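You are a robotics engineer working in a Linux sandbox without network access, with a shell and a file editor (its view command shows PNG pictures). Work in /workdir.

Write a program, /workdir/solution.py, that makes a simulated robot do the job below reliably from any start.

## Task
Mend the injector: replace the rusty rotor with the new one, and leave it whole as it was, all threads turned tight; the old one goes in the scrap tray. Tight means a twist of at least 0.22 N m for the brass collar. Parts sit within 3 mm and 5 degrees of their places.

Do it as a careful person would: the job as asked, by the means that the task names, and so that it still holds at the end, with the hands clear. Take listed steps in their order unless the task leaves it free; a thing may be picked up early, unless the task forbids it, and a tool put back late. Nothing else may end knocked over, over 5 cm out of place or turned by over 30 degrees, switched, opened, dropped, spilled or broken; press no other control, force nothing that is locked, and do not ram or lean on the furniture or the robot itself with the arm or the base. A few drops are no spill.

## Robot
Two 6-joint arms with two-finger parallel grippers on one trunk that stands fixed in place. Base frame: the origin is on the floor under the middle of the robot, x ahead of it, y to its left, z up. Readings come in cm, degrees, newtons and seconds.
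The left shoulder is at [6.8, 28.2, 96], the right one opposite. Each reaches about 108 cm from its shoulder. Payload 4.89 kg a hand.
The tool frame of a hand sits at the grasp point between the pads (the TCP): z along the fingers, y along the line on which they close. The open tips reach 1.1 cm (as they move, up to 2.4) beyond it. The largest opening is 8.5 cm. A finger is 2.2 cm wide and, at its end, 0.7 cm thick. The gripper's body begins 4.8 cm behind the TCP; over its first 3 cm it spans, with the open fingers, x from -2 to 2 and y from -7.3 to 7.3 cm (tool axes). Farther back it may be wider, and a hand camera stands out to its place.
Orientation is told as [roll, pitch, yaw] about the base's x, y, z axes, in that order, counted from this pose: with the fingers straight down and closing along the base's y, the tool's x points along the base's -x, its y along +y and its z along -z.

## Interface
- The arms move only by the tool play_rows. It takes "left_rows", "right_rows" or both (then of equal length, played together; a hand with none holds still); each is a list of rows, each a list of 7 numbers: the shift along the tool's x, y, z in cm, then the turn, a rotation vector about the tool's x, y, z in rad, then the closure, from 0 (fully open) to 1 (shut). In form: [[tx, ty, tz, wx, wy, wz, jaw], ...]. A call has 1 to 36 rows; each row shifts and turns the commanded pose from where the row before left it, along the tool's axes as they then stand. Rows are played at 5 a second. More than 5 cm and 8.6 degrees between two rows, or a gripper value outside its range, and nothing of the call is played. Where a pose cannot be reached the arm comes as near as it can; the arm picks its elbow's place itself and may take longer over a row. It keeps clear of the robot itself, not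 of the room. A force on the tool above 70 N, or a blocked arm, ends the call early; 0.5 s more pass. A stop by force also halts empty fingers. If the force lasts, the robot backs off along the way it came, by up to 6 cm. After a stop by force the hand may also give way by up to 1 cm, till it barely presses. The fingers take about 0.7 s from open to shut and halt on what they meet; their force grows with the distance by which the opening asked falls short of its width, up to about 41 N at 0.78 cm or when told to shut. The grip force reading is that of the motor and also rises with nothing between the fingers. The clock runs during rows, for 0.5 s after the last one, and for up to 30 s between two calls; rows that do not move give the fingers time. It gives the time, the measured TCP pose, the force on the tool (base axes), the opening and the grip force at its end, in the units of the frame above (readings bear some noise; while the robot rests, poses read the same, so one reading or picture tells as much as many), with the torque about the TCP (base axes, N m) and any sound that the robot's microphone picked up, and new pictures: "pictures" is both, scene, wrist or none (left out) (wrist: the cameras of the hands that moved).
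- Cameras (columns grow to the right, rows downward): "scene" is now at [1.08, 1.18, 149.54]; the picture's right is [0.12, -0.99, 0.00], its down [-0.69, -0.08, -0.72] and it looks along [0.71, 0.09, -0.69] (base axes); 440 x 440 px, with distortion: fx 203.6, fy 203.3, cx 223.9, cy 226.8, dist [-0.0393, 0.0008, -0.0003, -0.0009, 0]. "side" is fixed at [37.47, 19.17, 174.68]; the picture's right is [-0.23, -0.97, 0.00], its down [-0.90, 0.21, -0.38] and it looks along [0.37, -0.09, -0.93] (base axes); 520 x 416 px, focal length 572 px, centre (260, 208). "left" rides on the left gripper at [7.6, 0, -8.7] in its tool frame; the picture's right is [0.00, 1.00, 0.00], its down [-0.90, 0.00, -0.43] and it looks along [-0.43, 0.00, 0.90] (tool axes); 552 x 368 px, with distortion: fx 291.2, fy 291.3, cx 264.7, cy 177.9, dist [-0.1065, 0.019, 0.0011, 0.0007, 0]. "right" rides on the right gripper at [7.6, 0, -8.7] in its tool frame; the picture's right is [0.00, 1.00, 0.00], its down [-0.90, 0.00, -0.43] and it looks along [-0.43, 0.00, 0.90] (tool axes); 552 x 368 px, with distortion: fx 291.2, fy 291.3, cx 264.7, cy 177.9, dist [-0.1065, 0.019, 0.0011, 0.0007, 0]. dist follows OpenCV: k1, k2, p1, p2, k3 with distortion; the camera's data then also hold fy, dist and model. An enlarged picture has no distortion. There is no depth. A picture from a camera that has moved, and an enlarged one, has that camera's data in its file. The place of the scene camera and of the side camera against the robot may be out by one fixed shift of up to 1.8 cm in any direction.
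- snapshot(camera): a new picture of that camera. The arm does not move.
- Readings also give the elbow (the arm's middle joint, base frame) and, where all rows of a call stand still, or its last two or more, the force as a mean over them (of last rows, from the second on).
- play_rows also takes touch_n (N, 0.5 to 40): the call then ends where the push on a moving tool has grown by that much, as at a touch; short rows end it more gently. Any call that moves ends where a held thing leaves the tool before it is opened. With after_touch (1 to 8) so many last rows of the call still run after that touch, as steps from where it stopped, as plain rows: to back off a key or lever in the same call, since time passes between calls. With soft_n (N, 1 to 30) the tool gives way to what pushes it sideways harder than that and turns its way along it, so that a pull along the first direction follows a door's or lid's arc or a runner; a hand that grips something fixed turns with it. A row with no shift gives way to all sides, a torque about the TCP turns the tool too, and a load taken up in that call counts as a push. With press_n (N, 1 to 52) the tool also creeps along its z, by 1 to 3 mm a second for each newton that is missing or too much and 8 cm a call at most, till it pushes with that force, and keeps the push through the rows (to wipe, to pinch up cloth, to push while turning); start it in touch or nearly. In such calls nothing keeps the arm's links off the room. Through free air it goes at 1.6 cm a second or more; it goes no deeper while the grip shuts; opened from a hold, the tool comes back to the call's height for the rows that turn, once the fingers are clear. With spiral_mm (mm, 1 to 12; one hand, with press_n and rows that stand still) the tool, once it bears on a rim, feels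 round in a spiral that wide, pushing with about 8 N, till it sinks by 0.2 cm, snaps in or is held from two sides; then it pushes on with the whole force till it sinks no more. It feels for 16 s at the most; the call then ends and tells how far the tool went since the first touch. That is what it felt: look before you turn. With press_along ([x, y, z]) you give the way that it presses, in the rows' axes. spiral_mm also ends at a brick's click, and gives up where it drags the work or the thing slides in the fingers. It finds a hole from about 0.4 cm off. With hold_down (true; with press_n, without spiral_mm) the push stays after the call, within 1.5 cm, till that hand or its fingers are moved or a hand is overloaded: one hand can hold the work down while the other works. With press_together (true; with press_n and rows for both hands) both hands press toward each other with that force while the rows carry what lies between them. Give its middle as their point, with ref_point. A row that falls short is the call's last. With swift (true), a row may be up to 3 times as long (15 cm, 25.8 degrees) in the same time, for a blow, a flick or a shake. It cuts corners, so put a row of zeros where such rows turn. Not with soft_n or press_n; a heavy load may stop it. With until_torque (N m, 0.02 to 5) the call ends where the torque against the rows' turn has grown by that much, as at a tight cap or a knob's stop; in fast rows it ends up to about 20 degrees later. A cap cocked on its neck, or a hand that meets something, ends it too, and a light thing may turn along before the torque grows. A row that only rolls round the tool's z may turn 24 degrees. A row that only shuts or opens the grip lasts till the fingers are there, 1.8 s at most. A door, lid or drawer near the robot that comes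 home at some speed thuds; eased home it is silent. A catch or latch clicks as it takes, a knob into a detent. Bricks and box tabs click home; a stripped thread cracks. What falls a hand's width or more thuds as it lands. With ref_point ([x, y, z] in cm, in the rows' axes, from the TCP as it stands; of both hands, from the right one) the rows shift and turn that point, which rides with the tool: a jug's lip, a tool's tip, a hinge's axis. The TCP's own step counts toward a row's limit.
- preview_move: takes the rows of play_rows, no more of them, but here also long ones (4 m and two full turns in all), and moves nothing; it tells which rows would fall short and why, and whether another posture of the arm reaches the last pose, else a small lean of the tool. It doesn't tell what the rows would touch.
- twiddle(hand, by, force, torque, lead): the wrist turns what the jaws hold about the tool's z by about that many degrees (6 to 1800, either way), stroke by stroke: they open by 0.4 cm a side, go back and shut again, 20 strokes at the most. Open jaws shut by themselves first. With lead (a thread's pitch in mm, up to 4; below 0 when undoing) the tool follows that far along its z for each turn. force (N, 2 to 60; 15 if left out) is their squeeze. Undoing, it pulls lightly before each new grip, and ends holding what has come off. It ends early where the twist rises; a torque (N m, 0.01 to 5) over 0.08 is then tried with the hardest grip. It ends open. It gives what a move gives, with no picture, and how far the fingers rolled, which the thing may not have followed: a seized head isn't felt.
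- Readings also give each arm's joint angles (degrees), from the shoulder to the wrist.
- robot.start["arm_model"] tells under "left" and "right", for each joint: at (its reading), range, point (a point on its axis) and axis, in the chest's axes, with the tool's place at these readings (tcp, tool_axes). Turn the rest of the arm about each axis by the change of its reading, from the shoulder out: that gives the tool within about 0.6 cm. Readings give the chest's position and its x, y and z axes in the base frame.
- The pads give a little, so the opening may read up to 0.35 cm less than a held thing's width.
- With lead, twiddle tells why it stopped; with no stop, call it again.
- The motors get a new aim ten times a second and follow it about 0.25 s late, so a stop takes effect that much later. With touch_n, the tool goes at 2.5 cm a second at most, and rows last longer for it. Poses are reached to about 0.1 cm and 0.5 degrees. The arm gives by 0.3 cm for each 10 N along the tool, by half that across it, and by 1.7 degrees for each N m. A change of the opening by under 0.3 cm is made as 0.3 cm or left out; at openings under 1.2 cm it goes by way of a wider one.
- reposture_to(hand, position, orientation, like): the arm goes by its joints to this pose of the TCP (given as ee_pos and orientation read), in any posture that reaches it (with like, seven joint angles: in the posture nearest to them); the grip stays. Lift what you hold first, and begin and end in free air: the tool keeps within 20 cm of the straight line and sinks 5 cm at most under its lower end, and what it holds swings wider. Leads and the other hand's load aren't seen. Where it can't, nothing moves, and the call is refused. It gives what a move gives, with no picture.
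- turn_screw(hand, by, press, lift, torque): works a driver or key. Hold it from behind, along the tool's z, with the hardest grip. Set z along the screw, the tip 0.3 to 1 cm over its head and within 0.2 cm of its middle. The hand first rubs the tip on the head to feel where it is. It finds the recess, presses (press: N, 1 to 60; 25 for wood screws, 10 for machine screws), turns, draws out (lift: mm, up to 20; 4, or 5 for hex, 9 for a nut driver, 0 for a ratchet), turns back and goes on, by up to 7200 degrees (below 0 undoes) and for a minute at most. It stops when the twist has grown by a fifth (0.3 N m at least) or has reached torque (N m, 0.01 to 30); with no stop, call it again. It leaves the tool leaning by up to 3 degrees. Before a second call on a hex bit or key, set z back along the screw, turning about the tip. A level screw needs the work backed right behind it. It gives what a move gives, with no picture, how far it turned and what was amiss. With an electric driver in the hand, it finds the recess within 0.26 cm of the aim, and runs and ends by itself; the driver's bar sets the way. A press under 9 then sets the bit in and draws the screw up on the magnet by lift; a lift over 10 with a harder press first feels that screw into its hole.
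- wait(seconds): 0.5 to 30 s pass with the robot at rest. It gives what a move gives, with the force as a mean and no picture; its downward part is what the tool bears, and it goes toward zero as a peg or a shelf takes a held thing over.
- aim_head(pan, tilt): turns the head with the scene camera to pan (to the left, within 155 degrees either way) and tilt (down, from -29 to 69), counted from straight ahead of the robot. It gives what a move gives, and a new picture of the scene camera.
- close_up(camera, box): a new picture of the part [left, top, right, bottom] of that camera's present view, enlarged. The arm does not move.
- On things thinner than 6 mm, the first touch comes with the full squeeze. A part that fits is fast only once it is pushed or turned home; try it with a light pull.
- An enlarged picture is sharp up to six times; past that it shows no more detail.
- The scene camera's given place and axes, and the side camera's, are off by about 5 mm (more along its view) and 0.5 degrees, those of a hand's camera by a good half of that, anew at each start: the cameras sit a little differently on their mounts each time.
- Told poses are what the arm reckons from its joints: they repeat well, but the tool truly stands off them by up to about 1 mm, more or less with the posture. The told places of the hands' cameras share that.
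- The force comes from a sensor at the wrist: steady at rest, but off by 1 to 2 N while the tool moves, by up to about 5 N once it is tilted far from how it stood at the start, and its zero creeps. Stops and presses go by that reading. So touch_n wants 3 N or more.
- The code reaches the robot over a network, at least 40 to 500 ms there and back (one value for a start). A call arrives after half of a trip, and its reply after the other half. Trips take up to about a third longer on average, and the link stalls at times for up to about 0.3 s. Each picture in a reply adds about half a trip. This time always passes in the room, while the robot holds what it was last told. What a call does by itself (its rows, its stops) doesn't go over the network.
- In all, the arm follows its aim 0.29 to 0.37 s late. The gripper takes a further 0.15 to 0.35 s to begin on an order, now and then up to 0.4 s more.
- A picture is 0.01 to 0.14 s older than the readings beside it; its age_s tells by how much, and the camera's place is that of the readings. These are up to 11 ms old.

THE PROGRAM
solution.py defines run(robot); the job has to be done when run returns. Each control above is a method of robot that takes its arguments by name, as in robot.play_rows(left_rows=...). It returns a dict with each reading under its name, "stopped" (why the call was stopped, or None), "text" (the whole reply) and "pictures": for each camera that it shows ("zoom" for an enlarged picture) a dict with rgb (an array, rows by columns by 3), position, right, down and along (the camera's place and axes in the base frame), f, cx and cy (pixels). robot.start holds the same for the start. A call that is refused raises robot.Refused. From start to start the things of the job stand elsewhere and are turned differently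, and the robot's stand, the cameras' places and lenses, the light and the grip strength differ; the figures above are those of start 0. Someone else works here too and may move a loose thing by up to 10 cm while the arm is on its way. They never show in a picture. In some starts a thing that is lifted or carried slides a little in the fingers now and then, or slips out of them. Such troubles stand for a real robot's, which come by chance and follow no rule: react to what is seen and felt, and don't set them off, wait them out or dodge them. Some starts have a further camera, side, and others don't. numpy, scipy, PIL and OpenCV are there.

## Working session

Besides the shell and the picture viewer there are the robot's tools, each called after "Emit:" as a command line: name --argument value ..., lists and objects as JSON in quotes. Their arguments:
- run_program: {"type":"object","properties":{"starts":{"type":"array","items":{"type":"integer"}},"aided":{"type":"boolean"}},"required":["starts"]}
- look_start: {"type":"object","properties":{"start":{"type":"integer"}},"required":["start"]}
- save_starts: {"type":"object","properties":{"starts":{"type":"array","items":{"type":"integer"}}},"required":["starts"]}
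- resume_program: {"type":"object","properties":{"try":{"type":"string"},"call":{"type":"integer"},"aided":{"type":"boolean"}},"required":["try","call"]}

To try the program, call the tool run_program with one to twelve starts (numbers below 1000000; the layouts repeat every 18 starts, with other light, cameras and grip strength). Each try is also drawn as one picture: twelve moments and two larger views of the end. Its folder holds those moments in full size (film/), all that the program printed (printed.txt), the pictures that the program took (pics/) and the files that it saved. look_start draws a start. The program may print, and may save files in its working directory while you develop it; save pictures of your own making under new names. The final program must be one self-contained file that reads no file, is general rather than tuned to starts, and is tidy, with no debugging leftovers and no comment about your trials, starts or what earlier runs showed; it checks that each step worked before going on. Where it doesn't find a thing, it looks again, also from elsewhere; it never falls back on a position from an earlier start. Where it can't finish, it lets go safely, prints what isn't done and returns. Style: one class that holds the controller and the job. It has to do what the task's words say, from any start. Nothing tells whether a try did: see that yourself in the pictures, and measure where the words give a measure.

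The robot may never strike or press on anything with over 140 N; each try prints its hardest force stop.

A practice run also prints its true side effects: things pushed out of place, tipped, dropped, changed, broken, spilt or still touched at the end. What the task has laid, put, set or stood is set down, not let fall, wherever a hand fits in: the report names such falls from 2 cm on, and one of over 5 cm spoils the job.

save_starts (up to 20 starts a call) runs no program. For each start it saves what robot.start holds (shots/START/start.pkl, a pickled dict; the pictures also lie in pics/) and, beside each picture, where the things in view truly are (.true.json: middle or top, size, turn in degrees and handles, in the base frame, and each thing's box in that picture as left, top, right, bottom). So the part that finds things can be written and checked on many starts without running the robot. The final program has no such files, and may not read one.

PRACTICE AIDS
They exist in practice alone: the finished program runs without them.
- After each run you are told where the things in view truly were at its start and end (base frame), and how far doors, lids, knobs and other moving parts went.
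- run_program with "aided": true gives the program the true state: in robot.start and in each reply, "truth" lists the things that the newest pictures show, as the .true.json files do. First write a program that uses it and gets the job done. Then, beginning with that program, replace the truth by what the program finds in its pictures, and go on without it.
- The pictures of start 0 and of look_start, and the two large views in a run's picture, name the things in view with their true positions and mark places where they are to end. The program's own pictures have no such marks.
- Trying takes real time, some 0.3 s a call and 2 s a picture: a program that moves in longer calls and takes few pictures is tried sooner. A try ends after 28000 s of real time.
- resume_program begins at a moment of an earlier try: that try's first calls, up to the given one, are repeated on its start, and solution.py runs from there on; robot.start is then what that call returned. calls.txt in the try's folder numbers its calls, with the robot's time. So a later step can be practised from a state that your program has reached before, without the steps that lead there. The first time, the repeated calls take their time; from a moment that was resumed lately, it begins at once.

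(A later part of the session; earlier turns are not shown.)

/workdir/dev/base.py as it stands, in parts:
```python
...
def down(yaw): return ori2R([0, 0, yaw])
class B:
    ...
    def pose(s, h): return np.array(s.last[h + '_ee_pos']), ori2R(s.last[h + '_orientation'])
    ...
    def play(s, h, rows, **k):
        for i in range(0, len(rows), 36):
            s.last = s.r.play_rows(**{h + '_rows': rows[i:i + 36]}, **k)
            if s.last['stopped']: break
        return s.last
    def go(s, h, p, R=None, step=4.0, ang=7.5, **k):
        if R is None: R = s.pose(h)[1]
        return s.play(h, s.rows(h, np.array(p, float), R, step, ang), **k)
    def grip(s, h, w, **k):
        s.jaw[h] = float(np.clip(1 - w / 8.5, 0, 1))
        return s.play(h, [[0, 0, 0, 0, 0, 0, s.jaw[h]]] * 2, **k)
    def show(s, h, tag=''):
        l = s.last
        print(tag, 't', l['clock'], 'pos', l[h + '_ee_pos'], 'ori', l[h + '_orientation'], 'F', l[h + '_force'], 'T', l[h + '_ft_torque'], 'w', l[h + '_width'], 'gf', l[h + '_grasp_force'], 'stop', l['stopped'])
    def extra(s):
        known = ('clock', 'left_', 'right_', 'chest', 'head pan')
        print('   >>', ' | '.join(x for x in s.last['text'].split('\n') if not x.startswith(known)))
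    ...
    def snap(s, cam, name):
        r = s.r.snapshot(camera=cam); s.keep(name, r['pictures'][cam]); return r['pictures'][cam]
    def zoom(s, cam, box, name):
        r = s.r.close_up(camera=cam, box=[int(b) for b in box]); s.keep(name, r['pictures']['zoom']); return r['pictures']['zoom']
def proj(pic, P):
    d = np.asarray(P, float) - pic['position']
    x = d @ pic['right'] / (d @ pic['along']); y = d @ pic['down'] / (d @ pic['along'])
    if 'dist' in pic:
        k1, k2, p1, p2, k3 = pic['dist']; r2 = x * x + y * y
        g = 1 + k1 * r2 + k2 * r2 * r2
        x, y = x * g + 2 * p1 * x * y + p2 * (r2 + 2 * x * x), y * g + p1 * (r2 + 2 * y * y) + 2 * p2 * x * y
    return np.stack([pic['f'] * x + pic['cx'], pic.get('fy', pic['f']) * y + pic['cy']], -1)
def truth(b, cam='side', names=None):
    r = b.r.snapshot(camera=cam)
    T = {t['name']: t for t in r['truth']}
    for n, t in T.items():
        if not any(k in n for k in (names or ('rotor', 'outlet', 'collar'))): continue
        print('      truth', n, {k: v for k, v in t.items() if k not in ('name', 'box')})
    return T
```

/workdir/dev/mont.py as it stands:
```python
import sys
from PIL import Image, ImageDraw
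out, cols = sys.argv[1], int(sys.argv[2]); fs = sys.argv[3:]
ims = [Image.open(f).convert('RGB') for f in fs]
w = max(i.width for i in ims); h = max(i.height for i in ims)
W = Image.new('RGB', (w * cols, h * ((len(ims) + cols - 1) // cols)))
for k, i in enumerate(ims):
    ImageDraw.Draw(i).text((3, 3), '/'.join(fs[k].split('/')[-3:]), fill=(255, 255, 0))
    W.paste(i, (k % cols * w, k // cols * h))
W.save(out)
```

```bash
cd /workdir/runs/004_start0; grep -v -e 'new rotor' -e '>> right joints allow a turn about the tool.s z of: [^|]*$' printed.txt | cut -c1-220;  python3 ../../dev/mont.py /tmp/m.png 3 d0.png d1.png d2.png a1z.png a2z.png e0.png e1.png e2.png e3.png f1z.png f2z.png
```

```text
 t 157.2 pos [74.16, 4.37, 93.62] ori [0.4, 0.9, 179.7] F [-0.1, 0.1, -1.1] T [-0.03, -0.01, 0.01] w 2.83 gf 1.6 stop stopped in row 6 (right hand): the held thing left the tool; the commanded pose is now the measured on
   >> right joints allow a turn about the tool's z of: [330.0, -20.0] | stopped in row 6 (right hand): the held thing left the tool; the commanded pose is now the measured one
      truth injector outlet {'centre': [74.3, 4.2, 88.6], 'size': [3.9, 3.8, 5.6], 'yaw': -135.0, 'tilt': 0, 'foot_top_z': [85.8, 91.4]}
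      truth brass collar {'centre': [74.2, 4.2, 86.3], 'size': [5.6, 5.5, 2.2], 'yaw': 103.0, 'tilt': 0, 'foot_top_z': [85.2, 87.4]}
 t 164.1 pos [74.16, 4.38, 100.56] ori [0.1, -0.1, 0.2] F [-0.1, -0.4, -0.5] T [0.05, 0.0, 0.01] w 0.0 gf 32.8 stop None
 t 167.5 pos [62.07, 6.88, 79.0] ori [0.0, 0.0, 0.3] F [0.5, 0.0, 0.0] T [0.01, 0.06, 0.01] w 0.0 gf 32.2 stop None
      truth injector outlet {'centre': [74.2, 4.2, 88.6], 'size': [3.9, 3.8, 5.6], 'yaw': -135.0, 'tilt': 0, 'foot_top_z': [85.8, 91.4]}
      truth brass collar {'centre': [74.2, 4.2, 86.3], 'size': [5.6, 5.5, 2.2], 'yaw': 103.0, 'tilt': 0, 'foot_top_z': [85.2, 87.4]}
 t 170.5 pos [62.07, 6.98, 76.29] ori [-0.1, 0.0, -0.2] F [-0.2, -0.4, 0.4] T [0.05, -0.05, 0.01] w 0.0 gf 31.9 stop stopped in row 12 (right hand): the force on the tool changed by as much as was asked; the commanded po
   >> right joints allow a turn about the tool's z of: [140.0, -200.0] | stopped in row 12 (right hand): the force on the tool changed by as much as was asked; the commanded pose now lies on the row's line, as far along 
      truth injector outlet {'centre': [74.2, 4.2, 88.6], 'size': [3.9, 3.8, 5.6], 'yaw': -135.0, 'tilt': 0, 'foot_top_z': [85.8, 91.4]}
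      truth brass collar {'centre': [74.2, 4.2, 86.3], 'size': [5.6, 5.5, 2.2], 'yaw': 103.0, 'tilt': 0, 'foot_top_z': [85.2, 87.4]}
 t 173.0 pos [62.06, 6.99, 76.3] ori [0.0, 0.0, -0.2] F [0.3, -0.5, -0.6] T [0.06, 0.03, 0.01] w 8.49 gf 0.1 stop None
      truth injector outlet {'centre': [74.2, 4.2, 88.6], 'size': [3.9, 3.8, 5.6], 'yaw': -135.0, 'tilt': 0, 'foot_top_z': [85.8, 91.4]}
      truth brass collar {'centre': [74.2, 4.2, 86.3], 'size': [5.6, 5.5, 2.2], 'yaw': 103.0, 'tilt': 0, 'foot_top_z': [85.2, 87.4]}
 t 179.1 pos [57.96, 4.17, 100.06] ori [0.0, -0.2, -0.3] F [0.3, 0.0, 0.0] T [0.0, 0.06, -0.01] w 8.49 gf 0.1 stop None
 t 181.2 pos [65.97, 4.22, 91.98] ori [-0.4, -49.6, 0.4] F [-1.0, 0.8, -1.3] T [-0.05, -0.19, -0.09] w 8.49 gf 0.1 stop None
 t 183.5 pos [60.03, 4.22, 99.95] ori [-0.1, -0.2, 0.0] F [0.7, -0.1, -0.2] T [0.0, 0.11, 0.01] w 8.49 gf 0.0 stop None
 t 185.1 pos [74.13, 4.17, 99.98] ori [0.3, 0.1, 0.1] F [0.6, 0.1, -0.6] T [-0.04, 0.08, 0.0] w 8.49 gf 0.1 stop None
 t 191.7 pos [74.29, 4.16, 89.44] ori [-0.2, 0.1, 0.1] F [0.4, 0.4, -0.2] T [-0.06, 0.06, 0.02] w 4.99 gf 0.0 stop None
 t 193.4 pos [74.29, 4.23, 89.68] ori [-0.1, -0.1, 0.1] F [-0.6, 1.7, 3.3] T [0.03, 0.07, 0.01] w 3.15 gf 40.5 stop None
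      truth injector outlet {'centre': [74.2, 4.1, 88.6], 'size': [3.9, 3.8, 5.6], 'yaw': -135.0, 'tilt': 0, 'foot_top_z': [85.8, 91.4]}
      truth brass collar {'centre': [74.2, 4.2, 86.3], 'size': [5.6, 5.5, 2.2], 'yaw': 102.0, 'tilt': 0, 'foot_top_z': [85.2, 87.4]}
 t 194.7 pos [74.27, 4.22, 89.69] ori [0.1, -0.2, 0.1] F [2.7, 3.0, -2.5] T [0.13, -0.04, 0.02] w 3.15 gf 41.2 stop None
 t 196.5 pos [74.19, 4.12, 90.51] ori [0.0, 0.2, -0.3] F [0.3, 1.4, -2.9] T [0.02, 0.0, -0.03] w 3.15 gf 41.2 stop None
 t 197.6 pos [74.16, 4.22, 90.99] ori [-0.4, 0.2, 0.1] F [0.1, 0.4, -3.1] T [-0.05, 0.01, 0.0] w 3.15 gf 41.2 stop None
 t 199.0 pos [74.19, 4.11, 91.67] ori [0.2, -0.2, 0.1] F [-0.1, 0.3, -2.6] T [-0.06, -0.02, -0.03] w 3.15 gf 40.4 stop None
 t 200.1 pos [74.19, 4.26, 91.92] ori [0.1, -0.2, 0.1] F [0.3, 0.1, -2.6] T [-0.03, 0.03, -0.02] w 3.15 gf 40.9 stop None
      truth injector outlet {'centre': [74.1, 4.2, 90.9], 'size': [3.9, 3.8, 5.6], 'yaw': -134.0, 'tilt': 1, 'foot_top_z': [88.0, 93.7]}
      truth brass collar {'centre': [74.2, 4.3, 88.0], 'size': [5.6, 5.5, 2.2], 'yaw': 101.0, 'tilt': 1, 'foot_top_z': [86.8, 89.1]}
 t 202.9 pos [74.2, 4.24, 101.03] ori [0.1, 0.2, -0.4] F [-0.2, -0.2, -2.7] T [0.02, -0.03, -0.02] w 3.15 gf 40.6 stop None
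      truth injector outlet {'centre': [74.1, 4.2, 100.0], 'size': [3.9, 3.8, 5.6], 'yaw': -135.0, 'tilt': 1, 'foot_top_z': [97.1, 102.8]}
      truth brass collar {'centre': [74.2, 4.3, 97.1], 'size': [5.6, 5.5, 2.2], 'yaw': 100.0, 'tilt': 1, 'foot_top_z': [95.9, 98.2]}
      truth rusty rotor {'centre': [74.2, 4.2, 82.6], 'size': [2.1, 2.1, 11.2], 'yaw': -135.0, 'tilt': 0, 'foot_top_z': [77.0, 88.2]}
 t 206.7 pos [55.1, -2.04, 80.02] ori [0.2, -0.1, 0.1] F [-0.4, 0.3, -2.2] T [-0.06, -0.06, 0.01] w 3.15 gf 41.6 stop None
      truth injector outlet {'centre': [55.1, -2.1, 78.9], 'size': [3.9, 3.8, 5.6], 'yaw': -134.0, 'tilt': 1, 'foot_top_z': [76.1, 81.8]}
      truth brass collar {'centre': [55.1, -2.0, 76.0], 'size': [5.6, 5.5, 2.2], 'yaw': 101.0, 'tilt': 1, 'foot_top_z': [74.9, 77.2]}
 t 208.9 pos [55.03, -1.97, 78.52] ori [0.2, -0.1, 0.1] F [0.0, 0.2, -0.6] T [-0.03, -0.01, 0.02] w 3.15 gf 41.0 stop stopped in row 8 (right hand): the force on the tool changed by as much as was asked; the commanded po
   >> right joints allow a turn about the tool's z of: [140.0, -200.0] | stopped in row 8 (right hand): the force on the tool changed by as much as was asked; the commanded pose now lies on the row's line, as far along a
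      truth injector outlet {'centre': [55.0, -2.0, 77.4], 'size': [3.9, 3.8, 5.6], 'yaw': -134.0, 'tilt': 1, 'foot_top_z': [74.6, 80.3]}
      truth brass collar {'centre': [55.0, -2.0, 75.1], 'size': [5.6, 5.5, 2.2], 'yaw': 101.0, 'tilt': 0, 'foot_top_z': [74.0, 76.2]}
 t 210.8 pos [55.05, -1.99, 78.45] ori [0.1, -0.1, 0.1] F [-0.1, 0.1, 0.7] T [-0.04, -0.01, 0.02] w 8.51 gf 0.0 stop None
      truth injector outlet {'centre': [55.1, -1.9, 76.8], 'size': [3.9, 3.8, 5.6], 'yaw': -134.0, 'tilt': 0, 'foot_top_z': [74.0, 79.6]}
      truth brass collar {'centre': [55.0, -2.0, 75.1], 'size': [5.6, 5.5, 2.2], 'yaw': 101.0, 'tilt': 0, 'foot_top_z': [74.0, 76.2]}
 t 217.1 pos [58.0, 4.14, 99.93] ori [0.1, -0.1, 0.0] F [0.2, 0.0, 0.0] T [0.0, 0.06, 0.01] w 8.51 gf 0.0 stop None
 t 219.2 pos [66.01, 4.26, 92.05] ori [0.0, -50.0, 0.1] F [-0.7, 1.4, -1.1] T [-0.11, -0.16, -0.16] w 8.51 gf 0.1 stop None
      truth injector outlet {'centre': [55.1, -1.9, 76.8], 'size': [3.9, 3.8, 5.6], 'yaw': -134.0, 'tilt': 0, 'foot_top_z': [74.0, 79.6]}
      truth brass collar {'centre': [55.0, -2.0, 75.1], 'size': [5.6, 5.5, 2.2], 'yaw': 101.0, 'tilt': 0, 'foot_top_z': [74.0, 76.2]}
      truth rusty rotor {'centre': [74.2, 4.2, 82.6], 'size': [2.1, 2.1, 11.2], 'yaw': -135.0, 'tilt': 0, 'foot_top_z': [77.0, 88.2]}
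 t 221.6 pos [59.96, 4.21, 100.02] ori [0.0, 0.1, -0.1] F [0.5, 0.2, -0.2] T [-0.04, 0.1, 0.01] w 8.51 gf 0.1 stop None
```

View /tmp/m.png

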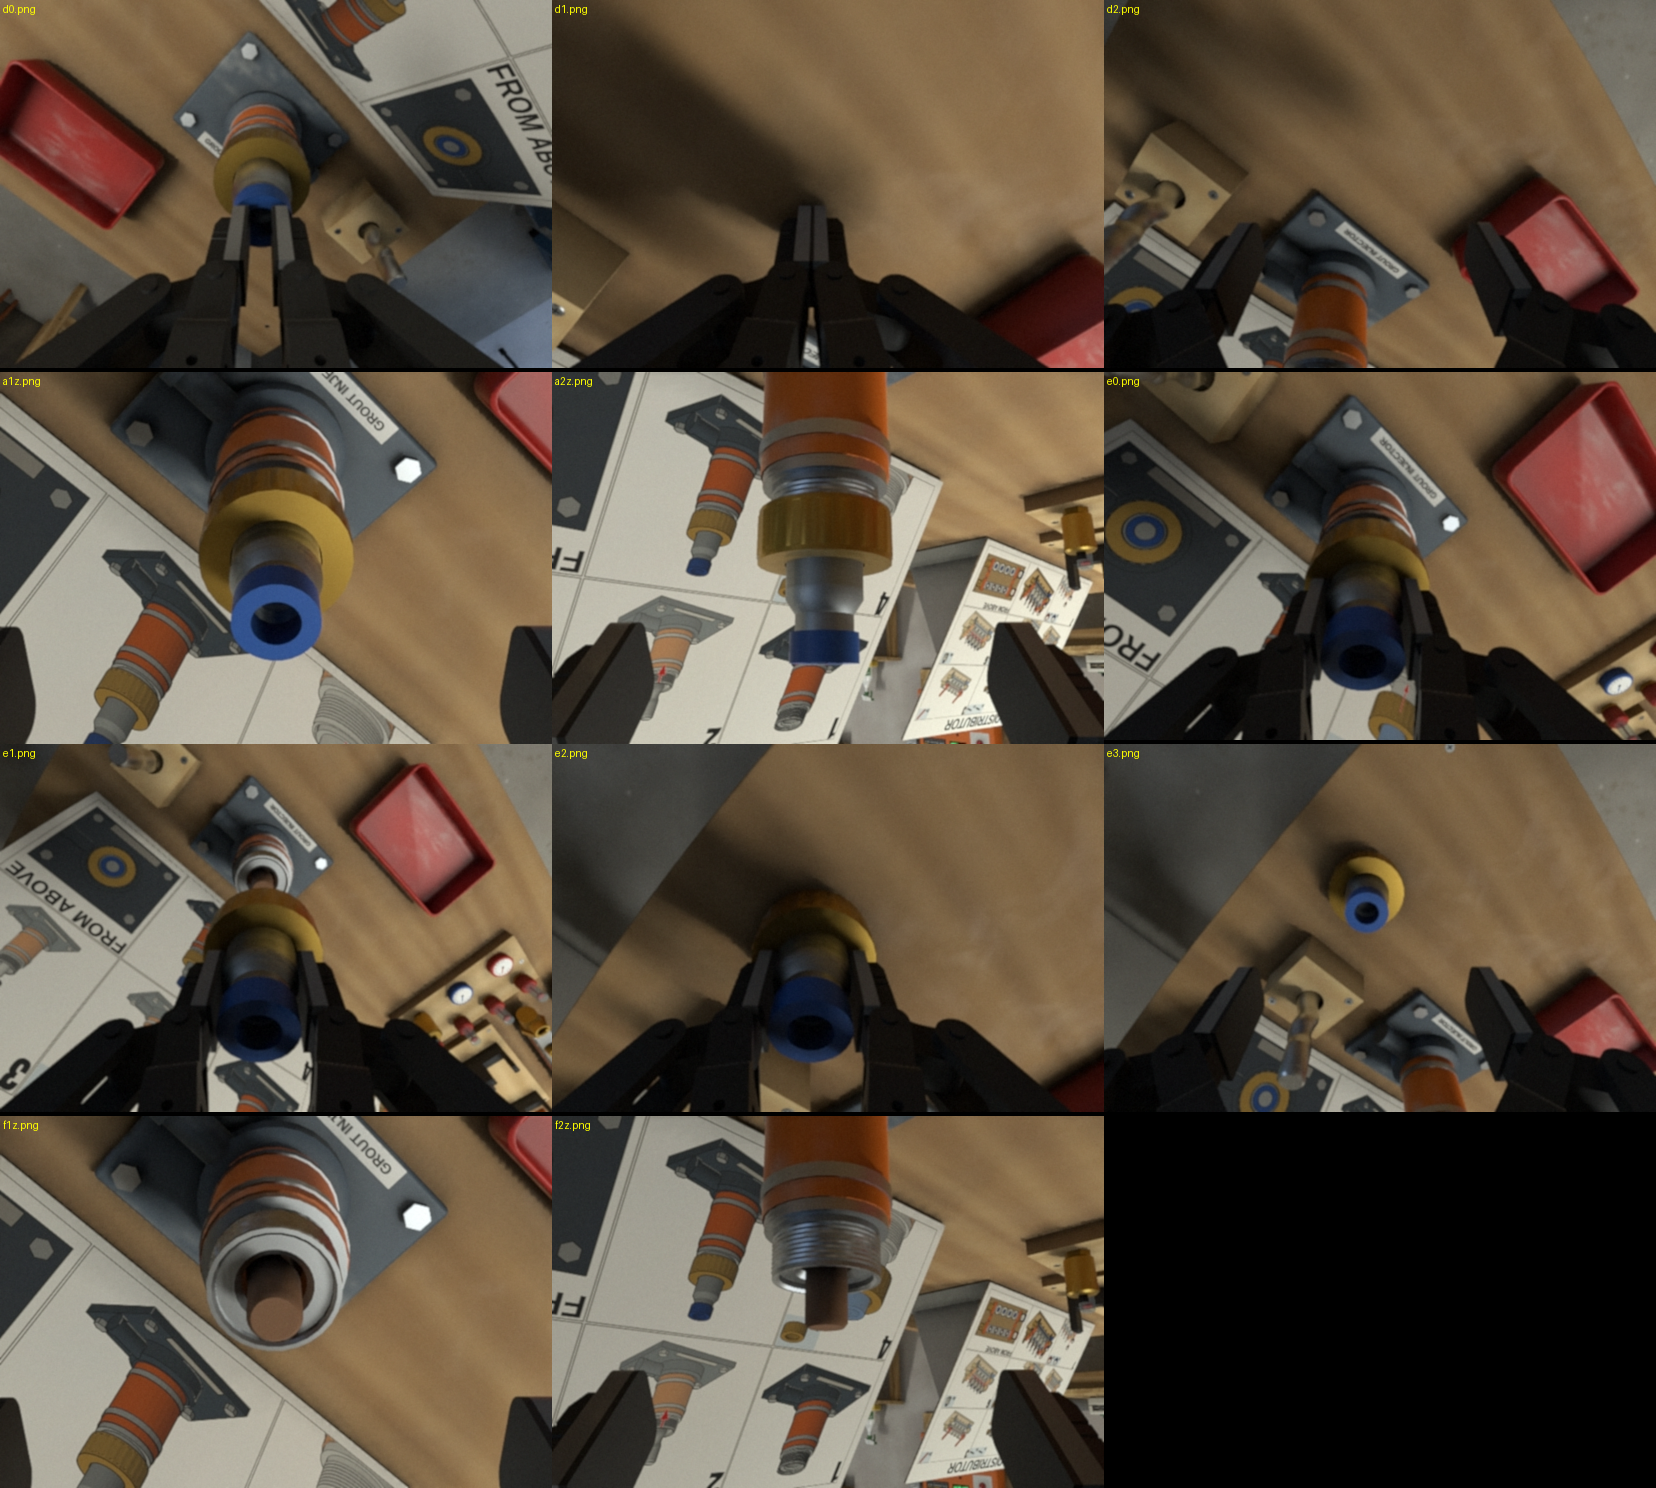

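```bash
cd /workdir; tail -3 runs/004_start0/calls.txt; cat > dev/e4.py <<'EOF'
def run(robot):
    b = B(robot)
    b.last = robot.wait(seconds=0.5)
    inj = np.array([74.2, 4.2, 0])
    h = 'right'
    b.go(h, inj + [0, 0, 95], down(0)); b.grip(h, 4)
    b.go(h, inj + [0, 0, 88.9], down(0), step=2, touch_n=5); b.show(h); b.extra()
    b.grip(h, 0); b.show(h); b.extra(); truth(b, h, ['rusty'])
    b.snap(h, 'e0')
    for i in range(8):
        b.play(h, [[0, 0, -0.5, 0, 0, 0, 1]] * 3); b.show(h); truth(b, h, ['rusty'])
        if b.last['stopped']: return
    b.snap(h, 'e1')
    b.zoom('side', [235, 120, 345, 230], 'e1side')
    b.go(h, inj + [0, 0, 103], down(0))
    spot = np.array([62, 7, 0])
    b.go(h, spot + [0, 0, 103], down(0))
    b.go(h, spot + [0, 0, 88], down(0)); b.show(h); truth(b, h, ['rusty'])
    b.go(h, spot + [0, 0, 84], down(0), step=0.3, touch_n=4); b.show(h); b.extra(); truth(b, h, ['rusty'])
    b.snap(h, 'e2')
    b.grip(h, 8.5); b.show(h); truth(b, h, ['rusty'])
    b.go(h, spot + [0, 0, 100], down(0)); b.snap(h, 'e3')
    b.go(h, inj + [4, 0, 100], down(0))
    b.go(h, inj + [6, 0, 94], down(0))
    p = b.snap(h, 'f1')
    u = proj(p, inj + [0, 0, 86]); b.zoom(h, [u[0] - 70, max(0, u[1] - 70), u[0] + 70, u[1] + 70], 'f1z')
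    b.go(h, inj + [0, 0, 94], down(0))
    p = b.snap(h, 'f2')
    u = proj(p, inj + [0, 0, 86]); b.zoom(h, [u[0] - 70, max(0, u[1] - 70), u[0] + 70, u[1] + 70], 'f2z')
    b.go(h, inj + [0, 0, 100], down(0))
    rot = np.array([64, -6.7, 0])
    b.go(h, rot + [0, 0, 95], down(0)); b.grip(h, 4)
    b.go(h, rot + [0, 0, 85.7], down(0), step=2, touch_n=5); b.show(h); b.extra()
    b.grip(h, 0); b.show(h); b.extra(); truth(b, h, ['new'])
    b.snap(h, 'g0')
    for i in range(4):
        b.play(h, [[0, 0, -0.5, 0, 0, 0, 1]] * 3); b.show(h); truth(b, h, ['new'])
    b.go(h, rot + [0, 0, 100], down(0))
    b.go(h, inj + [0, 0, 100], down(0)); b.show(h); truth(b, h, ['new'])
    b.snap(h, 'g1')
    for i in range(8):
        b.play(h, [[0, 0, 0.3, 0, 0, 0, 1]] * 5, touch_n=6); b.show(h); truth(b, h, ['new'])
        if b.last['stopped']: break
    b.snap(h, 'g2')
EOF
cat dev/base.py dev/e4.py > solution.py
```

```text
78 219.4 s close_up
79 219.5 s snapshot
80 221.6 s play_rows
```

Emit:
resume_program --try "004_start0" --call 80 --aided true

```text
start 0: the program ran to its end; ended at 294 s after 79 calls; force stops 0; side effects: worm rotor is still touched; picture: runs/005_start0/film.png
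truly, at the start (base frame, cm): new rotor middle [64.0, -6.7, 79.6], turned -135.0 degrees; injector outlet middle [74.2, 4.2, 88.6], turned -135.0 degrees; brass collar middle [74.2, 4.2, 85.7], turned -135.0 degrees; worm scrap top [72.8, 23.3, 74.4], turned -133.0 degrees; scrap tray middle [72.8, 23.3, 75.7], turned -133.0 degrees
truly, at the end (base frame, cm): new rotor middle [74.3, 4.2, 82.6], turned -135.0 degrees; injector outlet middle [54.9, -1.9, 76.8], turned -138.0 degrees; brass collar middle [61.6, 7.1, 75.1], turned -79.0 degrees; rusty rotor middle [62.0, 7.0, 79.6], turned -132.0 degrees; worm scrap top [72.8, 23.3, 74.4], turned -133.0 degrees; injector leaflet middle [88.1, -6.6, 87.3], turned -135.0 degrees; scrap tray middle [72.8, 23.3, 75.7], turned -133.0 degrees; air vent middle [99.8, 29.0, 77.8], turned -135.0 degrees; blue thermometer middle [94.8, 34.0, 75.6], turned -135.0 degrees; red thermometer middle [89.9, 38.9, 75.6], turned -135.0 degrees; flow meter middle [104.9, 32.2, 77.7], turned -135.0 degrees; flow meter middle [100.9, 36.1, 77.7], turned -135.0 degrees; flow meter middle [97.0, 40.1, 77.7], turned -135.0 degrees
 [2.1, 2.1, 11.2], 'yaw': -135.0, 'tilt': 0, 'foot_top_z': [80.0, 91.2]}
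 t 278.7 pos [74.14, 4.24, 100.04] ori [0.0, -0.2, 0.0] F [0.1, 0.1, -1.9] T [-0.01, 0.01, 0.01] w 1.79 gf 41.1 stop None
      truth new rotor {'centre': [74.2, 4.1, 94.0], 'size': [2.1, 2.1, 11.2], 'yaw': -135.0, 'tilt': 0, 'foot_top_z': [88.4, 99.6]}
 t 280.6 pos [74.17, 4.22, 98.55] ori [0.0, -0.2, 0.0] F [0.4, -0.3, -2.0] T [0.04, 0.08, 0.02] w 1.79 gf 40.5 stop None
      truth new rotor {'centre': [74.2, 4.1, 92.5], 'size': [2.1, 2.1, 11.2], 'yaw': -135.0, 'tilt': 0, 'foot_top_z': [86.9, 98.1]}
 t 282.4 pos [74.2, 4.22, 97.12] ori [0.0, -0.2, 0.0] F [0.1, 0.3, -2.1] T [-0.05, 0.01, 0.01] w 1.79 gf 41.1 stop None
      truth new rotor {'centre': [74.2, 4.1, 91.1], 'size': [2.1, 2.1, 11.2], 'yaw': -135.0, 'tilt': 0, 'foot_top_z': [85.5, 96.7]}
 t 284.2 pos [74.17, 4.24, 95.58] ori [0.0, -0.2, 0.0] F [0.4, -0.3, -2.2] T [0.04, 0.08, 0.02] w 1.79 gf 40.4 stop None
      truth new rotor {'centre': [74.2, 4.1, 89.5], 'size': [2.1, 2.1, 11.2], 'yaw': -135.0, 'tilt': 0, 'foot_top_z': [83.9, 95.1]}
 t 286.0 pos [74.2, 4.19, 94.09] ori [0.0, -0.2, 0.0] F [0.2, -0.1, -1.8] T [0.0, 0.02, 0.02] w 1.79 gf 40.6 stop None
      truth new rotor {'centre': [74.2, 4.1, 88.1], 'size': [2.1, 2.1, 11.2], 'yaw': -135.0, 'tilt': 0, 'foot_top_z': [82.5, 93.7]}
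 t 287.8 pos [74.22, 4.22, 92.54] ori [0.0, -0.2, 0.0] F [0.2, 0.6, -1.0] T [-0.11, 0.04, 0.01] w 1.79 gf 40.7 stop None
      truth new rotor {'centre': [74.3, 4.1, 86.5], 'size': [2.1, 2.1, 11.2], 'yaw': -135.0, 'tilt': 0, 'foot_top_z': [80.9, 92.1]}
 t 289.6 pos [74.24, 4.21, 91.1] ori [0.0, -0.2, 0.0] F [-0.4, 0.1, -1.6] T [-0.03, -0.05, 0.01] w 1.79 gf 41.1 stop None
      truth new rotor {'centre': [74.3, 4.1, 85.1], 'size': [2.1, 2.1, 11.2], 'yaw': -135.0, 'tilt': 0, 'foot_top_z': [79.5, 90.7]}
 t 291.4 pos [74.19, 4.32, 89.6] ori [0.0, -0.2, 0.0] F [0.4, 0.0, -1.6] T [0.0, 0.05, 0.01] w 1.79 gf 40.6 stop None
      truth new rotor {'centre': [74.2, 4.2, 83.6], 'size': [2.1, 2.1, 11.2], 'yaw': -135.0, 'tilt': 0, 'foot_top_z': [78.0, 89.2]}
 t 293.3 pos [74.21, 4.26, 88.65] ori [0.0, -0.2, 0.0] F [0.2, 0.0, 0.9] T [0.01, 0.0, 0.01] w 1.79 gf 41.1 stop stopped in row 5 (right hand): the force on the tool changed by as much as was asked; the commanded pose now lies on the row's line, as far along as the tool got
      truth new rotor {'centre': [74.3, 4.2, 82.6], 'size': [2.1, 2.1, 11.2], 'yaw': -135.0, 'tilt': 0, 'foot_top_z': [77.0, 88.2]}
```

```bash
cd /workdir/runs/005_start0; grep -v  -e '>> right joints allow a turn about the tool.s z of: [^|]*$' printed.txt | cut -c1-170 | head -42;  python3 ../../dev/mont.py /tmp/m.png 3 e0.png e1.png e1side.png e2.png e3.png f1z.png f2z.png g0.png g1.png
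```

```text
 t 231.5 pos [74.25, 4.23, 88.88] ori [-0.1, -0.1, 0.1] F [0.3, 0.2, 0.2] T [-0.05, 0.05, 0.01] w 4.05 gf 0.1 stop None
 t 233.2 pos [74.25, 4.22, 88.88] ori [0.3, 0.0, 0.1] F [-0.2, 0.0, 0.3] T [-0.02, 0.03, 0.01] w 1.79 gf 41.8 stop None
      truth rusty rotor {'centre': [74.2, 4.2, 82.6], 'size': [2.1, 2.1, 11.2], 'yaw': -135.0, 'tilt': 1, 'foot_top_z': [77.0, 88.2]}
 t 234.7 pos [74.23, 4.21, 90.32] ori [0.3, 0.0, 0.1] F [0.2, 0.0, -2.6] T [-0.02, 0.04, -0.01] w 1.79 gf 40.8 stop None
      truth rusty rotor {'centre': [74.2, 4.2, 84.0], 'size': [2.1, 2.1, 11.2], 'yaw': -135.0, 'tilt': 1, 'foot_top_z': [78.4, 89.7]}
 t 236.1 pos [74.18, 4.21, 91.84] ori [0.4, 0.0, 0.1] F [0.3, -0.1, -2.4] T [0.01, 0.06, 0.0] w 1.79 gf 40.7 stop None
      truth rusty rotor {'centre': [74.2, 4.2, 85.6], 'size': [2.1, 2.1, 11.2], 'yaw': -135.0, 'tilt': 1, 'foot_top_z': [80.0, 91.2]}
 t 237.5 pos [74.17, 4.2, 93.36] ori [0.4, -0.1, 0.1] F [0.1, -0.1, -3.0] T [0.0, 0.01, -0.01] w 1.79 gf 40.3 stop None
      truth rusty rotor {'centre': [74.2, 4.2, 87.1], 'size': [2.1, 2.1, 11.2], 'yaw': -135.0, 'tilt': 1, 'foot_top_z': [81.5, 92.7]}
 t 238.9 pos [74.2, 4.2, 94.89] ori [0.4, -0.1, 0.1] F [0.4, 1.0, -2.6] T [-0.16, 0.05, 0.0] w 1.79 gf 40.9 stop None
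      truth rusty rotor {'centre': [74.2, 4.2, 88.6], 'size': [2.1, 2.1, 11.2], 'yaw': -135.0, 'tilt': 1, 'foot_top_z': [83.0, 94.2]}
 t 240.3 pos [74.22, 4.22, 96.37] ori [0.4, -0.1, 0.1] F [1.0, 0.2, -2.5] T [-0.04, 0.15, 0.0] w 1.79 gf 40.1 stop None
      truth rusty rotor {'centre': [74.2, 4.2, 90.1], 'size': [2.1, 2.1, 11.2], 'yaw': -135.0, 'tilt': 1, 'foot_top_z': [84.5, 95.7]}
 t 241.7 pos [74.23, 4.21, 97.84] ori [0.4, -0.1, 0.1] F [1.3, 0.5, -2.5] T [-0.08, 0.19, 0.01] w 1.79 gf 41.1 stop None
      truth rusty rotor {'centre': [74.2, 4.2, 91.5], 'size': [2.1, 2.1, 11.2], 'yaw': -132.0, 'tilt': 1, 'foot_top_z': [85.9, 97.1]}
 t 243.1 pos [74.22, 4.2, 99.39] ori [0.4, -0.1, 0.1] F [0.9, -0.2, -2.1] T [0.02, 0.13, 0.0] w 1.79 gf 40.7 stop None
      truth rusty rotor {'centre': [74.2, 4.2, 93.0], 'size': [2.1, 2.1, 11.2], 'yaw': -132.0, 'tilt': 1, 'foot_top_z': [87.4, 98.6]}
 t 244.5 pos [74.25, 4.2, 100.86] ori [0.3, 0.0, 0.1] F [0.6, 0.6, -2.4] T [-0.09, 0.1, -0.01] w 1.79 gf 40.6 stop None
      truth rusty rotor {'centre': [74.2, 4.2, 94.5], 'size': [2.1, 2.1, 11.2], 'yaw': -132.0, 'tilt': 1, 'foot_top_z': [88.9, 100.1]}
 t 248.7 pos [62.06, 7.05, 88.1] ori [0.0, 0.0, 0.0] F [0.6, 0.3, -1.9] T [-0.03, 0.07, 0.02] w 1.79 gf 40.6 stop None
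      truth rusty rotor {'centre': [62.1, 7.0, 81.7], 'size': [2.1, 2.1, 11.2], 'yaw': -132.0, 'tilt': 0, 'foot_top_z': [76.1, 87.3]}
 t 251.3 pos [62.02, 7.05, 86.0] ori [-0.1, 0.0, 0.0] F [0.7, 0.1, -2.0] T [-0.04, 0.12, 0.01] w 1.79 gf 40.6 stop stopped in row 10 (right hand): the force on the tool c
   >> right joints allow a turn about the tool's z of: [140.0, -200.0] | stopped in row 10 (right hand): the force on the tool changed by as much as was asked; the comman
      truth rusty rotor {'centre': [62.0, 7.0, 79.6], 'size': [2.1, 2.1, 11.2], 'yaw': -132.0, 'tilt': 0, 'foot_top_z': [74.0, 85.2]}
 t 253.4 pos [62.04, 7.06, 86.04] ori [0.0, 0.0, 0.0] F [0.7, 0.1, -0.2] T [-0.04, 0.12, 0.01] w 8.51 gf 0.0 stop None
      truth rusty rotor {'centre': [62.0, 7.0, 79.6], 'size': [2.1, 2.1, 11.2], 'yaw': -132.0, 'tilt': 0, 'foot_top_z': [74.0, 85.2]}
 t 268.2 pos [63.95, -6.69, 85.66] ori [0.2, -0.1, 0.0] F [0.6, -0.4, 0.6] T [0.07, 0.09, 0.01] w 4.05 gf 0.1 stop None
 t 270.0 pos [63.95, -6.69, 85.66] ori [0.2, -0.1, 0.0] F [0.6, -0.4, 0.9] T [0.05, 0.08, 0.01] w 1.79 gf 40.8 stop None
      truth new rotor {'centre': [64.0, -6.7, 79.6], 'size': [2.1, 2.1, 11.2], 'yaw': -135.0, 'tilt': 0, 'foot_top_z': [74.0, 85.2]}
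 t 271.5 pos [63.97, -6.71, 87.18] ori [0.2, -0.1, 0.0] F [0.3, 0.4, -2.3] T [-0.06, 0.05, -0.01] w 1.79 gf 41.0 stop None
      truth new rotor {'centre': [64.0, -6.7, 81.1], 'size': [2.1, 2.1, 11.2], 'yaw': -135.0, 'tilt': 0, 'foot_top_z': [75.5, 86.7]}
 t 272.9 pos [64.02, -6.7, 88.67] ori [0.2, -0.1, 0.0] F [0.5, -0.1, -1.4] T [-0.01, 0.07, 0.01] w 1.79 gf 40.6 stop None
      truth new rotor {'centre': [64.1, -6.7, 82.6], 'size': [2.1, 2.1, 11.2], 'yaw': -135.0, 'tilt': 0, 'foot_top_z': [77.0, 88.2]}
 t 274.3 pos [64.03, -6.69, 90.14] ori [0.2, -0.1, 0.0] F [0.9, 0.4, -2.1] T [-0.07, 0.13, -0.01] w 1.79 gf 40.3 stop None
      truth new rotor {'centre': [64.1, -6.7, 84.1], 'size': [2.1, 2.1, 11.2], 'yaw': -135.0, 'tilt': 0, 'foot_top_z': [78.5, 89.7]}
 t 275.7 pos [64.02, -6.69, 91.67] ori [0.2, -0.1, 0.0] F [0.4, 0.1, -2.0] T [-0.03, 0.07, -0.02] w 1.79 gf 40.9 stop None
      truth new rotor {'centre': [64.0, -6.7, 85.6], 'size': [2.1, 2.1, 11.2], 'yaw': -135.0, 'tilt': 0, 'foot_top_z': [80.0, 91.2]}
 t 278.7 pos [74.14, 4.24, 100.04] ori [0.0, -0.2, 0.0] F [0.1, 0.1, -1.9] T [-0.01, 0.01, 0.01] w 1.79 gf 41.1 stop None
      truth new rotor {'centre': [74.2, 4.1, 94.0], 'size': [2.1, 2.1, 11.2], 'yaw': -135.0, 'tilt': 0, 'foot_top_z': [88.4, 99.6]}
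 t 280.6 pos [74.17, 4.22, 98.55] ori [0.0, -0.2, 0.0] F [0.4, -0.3, -2.0] T [0.04, 0.08, 0.02] w 1.79 gf 40.5 stop None
      truth new rotor {'centre': [74.2, 4.1, 92.5], 'size': [2.1, 2.1, 11.2], 'yaw': -135.0, 'tilt': 0, 'foot_top_z': [86.9, 98.1]}
 t 282.4 pos [74.2, 4.22, 97.12] ori [0.0, -0.2, 0.0] F [0.1, 0.3, -2.1] T [-0.05, 0.01, 0.01] w 1.79 gf 41.1 stop None
```

View /tmp/m.png

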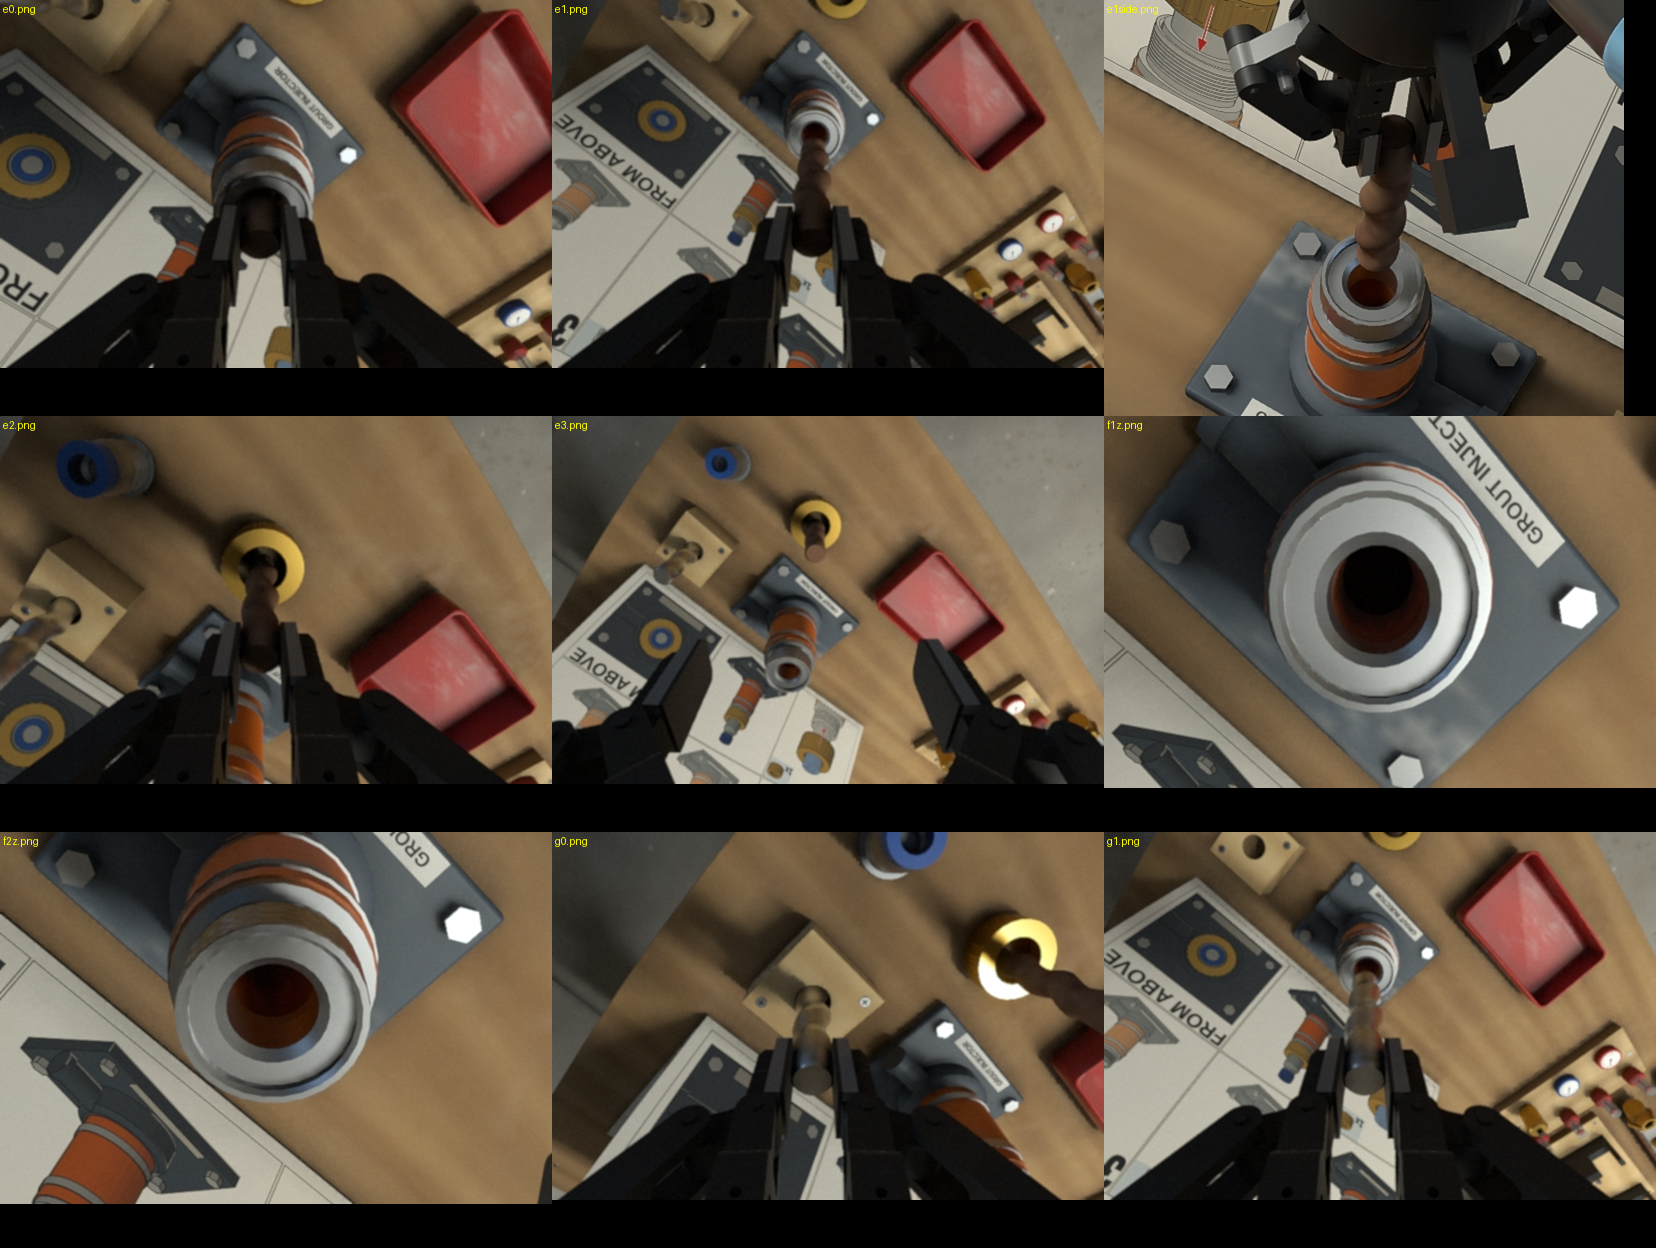

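```bash
cd /workdir
cat > dev/e5.py <<'EOF'
def run(robot):
    b = B(robot)
    h = 'right'
    p, R = b.pose(h)
    rng = np.random.default_rng(0)
    def go(p2, R2, **k):
        nonlocal p, R
        rows = b.rows(h, np.array(p2, float), R2, frm=(p, R))
        b.play(h, rows, **k); p, R = np.array(p2, float), R2
        pm, Rm = b.pose(h)
        print(len(rows), 'err', np.round(pm - p, 2), np.round(np.degrees(Rot.from_matrix(Rm @ R.T).as_rotvec()), 2), b.last['clock'], b.last['stopped'])
    for i in range(6): go(np.array([60, -10, 108]) + rng.uniform(-5, 5, 3), down(rng.uniform(-40, 40)))
    print('same'); 
    for i in range(3): go(p, R)
    print('small shift')
    for i in range(6): go(p + rng.uniform(-.1, .1, 3), R)
    print('1cm shift')
    for i in range(6): go(p + rng.uniform(-1, 1, 3), R)
    print('5cm shift')
    for i in range(6): go(p + rng.uniform(-3, 3, 3), R)
    print('small turn')
    for i in range(6): go(p, Rot.from_rotvec(rng.uniform(-.003, .003, 3)).as_matrix() @ R)
    r = robot.preview_move(right_rows=b.rows(h, np.array([100, 30, 80.]), down(0), step=20, ang=90, frm=(p, R)))
    print(r)
    r = robot.preview_move(right_rows=b.rows(h, np.array([70, 0, 90.]), down(0), step=20, ang=90, frm=(p, R)))
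    print(r)
    for w in (8, 6, 5.5, 3, 1.8, 1): 
        b.grip(h, w); print(w, b.last[h + '_width'], b.last['clock'])
    r = robot.aim_head(pan=0, tilt=40); print({k: v for k, v in r.items() if k not in('pictures','text')}, list(r['pictures']))
    r = robot.close_up(camera='scene', box=[100, 100, 200, 150]); print(r['text'], {k: (v if k != 'rgb' else v.shape) for k, v in r['pictures']['zoom'].items()}, list(r))
    r = robot.close_up(camera='right', box=[100, 100, 150, 200]); print(r['text'], {k: (v if k != 'rgb' else v.shape) for k, v in r['pictures']['zoom'].items()})
    r = robot.snapshot(camera='right'); print(r['text'], {k: (v if k != 'rgb' else v.shape) for k, v in r['pictures']['right'].items()})
EOF
cat dev/base.py dev/e5.py > solution.py
```

```text
(no output)
```

Emit:
run_program --starts '[0]' --aided true

```text
start 0: the program ran to its end; ended at 46 s after 45 calls; force stops 0; side effects: none; picture: runs/006_start0/film.png
truly, at the start (base frame, cm): new rotor middle [64.0, -6.7, 79.6], turned -135.0 degrees; injector outlet middle [74.2, 4.2, 88.6], turned -135.0 degrees; brass collar middle [74.2, 4.2, 85.7], turned -135.0 degrees; worm scrap top [72.8, 23.3, 74.4], turned -133.0 degrees; scrap tray middle [72.8, 23.3, 75.7], turned -133.0 degrees
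truly, at the end (base frame, cm): new rotor middle [64.0, -6.7, 79.6], turned -135.0 degrees; injector outlet middle [74.2, 4.2, 88.6], turned -135.0 degrees; brass collar middle [74.2, 4.2, 85.7], turned -135.0 degrees; worm scrap top [72.8, 23.3, 74.4], turned -133.0 degrees; scrap tray middle [72.8, 23.3, 75.7], turned -133.0 degrees
84 43.2
1 1.03 44.7
{'stopped': None, 'clock': 45.8, 'left_ee_pos': [56.58, 31.5, 112.41], 'left_orientation': [0.0, 0.0, 0.0], 'left_force': [-0.2, 0.0, -0.5], 'left_ft_torque': [-0.03, 0.03, 0.0], 'left_width': 8.51, 'left_grasp_force': 0.0, 'left_joint angles': [-3.3, 1.0, 0.0, 91.8, 92.8, 90.0, -3.3], 'left_elbow': [6.82, 41.29, 138.51], 'right_ee_pos': [50.29, -10.49, 111.79], 'right_orientation': [0.4, 0.0, 11.9], 'right_force': [-0.1, -0.1, -0.3], 'right_ft_torque': [0.02, -0.01, -0.01], 'right_width': 1.03, 'right_grasp_force': 0.2, 'right_joint angles': [21.0, 4.7, 0.0, 88.8, 93.5, 89.6, 9.1], 'right_elbow': [8.99, -40.1, 138.38], 'chest position': [-0.0, 0.0, 96.0], 'chest axes': [[1.0, 0.0, 0.0], [0.0, 1.0, 0.0], [0.0, 0.0, 1.0]], 'head pan, tilt': [-0.1, 40.0], 'truth': [{'name': 'new rotor', 'centre': [64.0, -6.7, 79.6], 'size': [2.1, 2.1, 11.2], 'yaw': -135.0, 'tilt': 0, 'foot_top_z': [74.0, 85.2]}, {'name': 'injector outlet', 'centre': [74.2, 4.2, 88.6], 'size': [3.9, 3.8, 5.6], 'yaw': -135.0, 'tilt': 0, 'foot_top_z': [85.8, 91.4]}, {'name': 'brass collar', 'centre': [74.2, 4.2, 85.7], 'size': [5.6, 5.5, 2.2], 'yaw': -135.0, 'tilt': 0, 'foot_top_z': [84.6, 86.8]}, {'name': 'worm scrap', 'top': [72.8, 23.3, 74.4], 'size': [15.4, 9.4], 'yaw': -133.0}, {'name': 'scrap tray', 'centre': [72.8, 23.3, 75.7], 'size': [16.0, 10.0, 3.5], 'yaw': -133.0, 'tilt': 0, 'foot_top_z': [74.0, 77.5]}]} ['scene']
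4.25 times; it has an f, cx and cy of its own {'position': array([ 1.5500e+00, -1.0000e-02,  1.5025e+02]), 'right': array([-0.0012, -1.    ,  0.    ]), 'down': array([-6.426e-01,  7.000e-04, -7.662e-01]), 'along': array([ 0.7662, -0.0009, -0.6426]), 'f': 865.4, 'cx': 541.9, 'cy': 662.4, 'age_s': 0.021, 'rgb': (440, 440, 3)} ['stopped', 'text', '4.25 times; it has an f, cx and cy of its own', 'truth', 'pictures']
3.57 times; it has an f, cx and cy of its own {'position': array([ 42.9 , -12.16, 120.45]), 'right': array([-0.2064,  0.9785,  0.0098]), 'down': array([0.8836, 0.182 , 0.4315]), 'along': array([ 0.4204,  0.0977, -0.9021]), 'f': 1038.8, 'cx': 791.5, 'cy': 290.9, 'age_s': 0.036, 'rgb': (372, 552, 3)}
taken {'position': array([ 42.9 , -12.16, 120.45]), 'right': array([-0.2064,  0.9785,  0.0098]), 'down': array([0.8836, 0.182 , 0.4315]), 'along': array([ 0.4204,  0.0977, -0.9021]), 'f': 291.2, 'cx': 264.7, 'cy': 177.9, 'fy': 291.3, 'dist': array([-0.1065,  0.019 ,  0.0011,  0.0007,  0.    ]), 'model': 'radial', 'age_s': 0.046, 'rgb': (368, 552, 3)}
```

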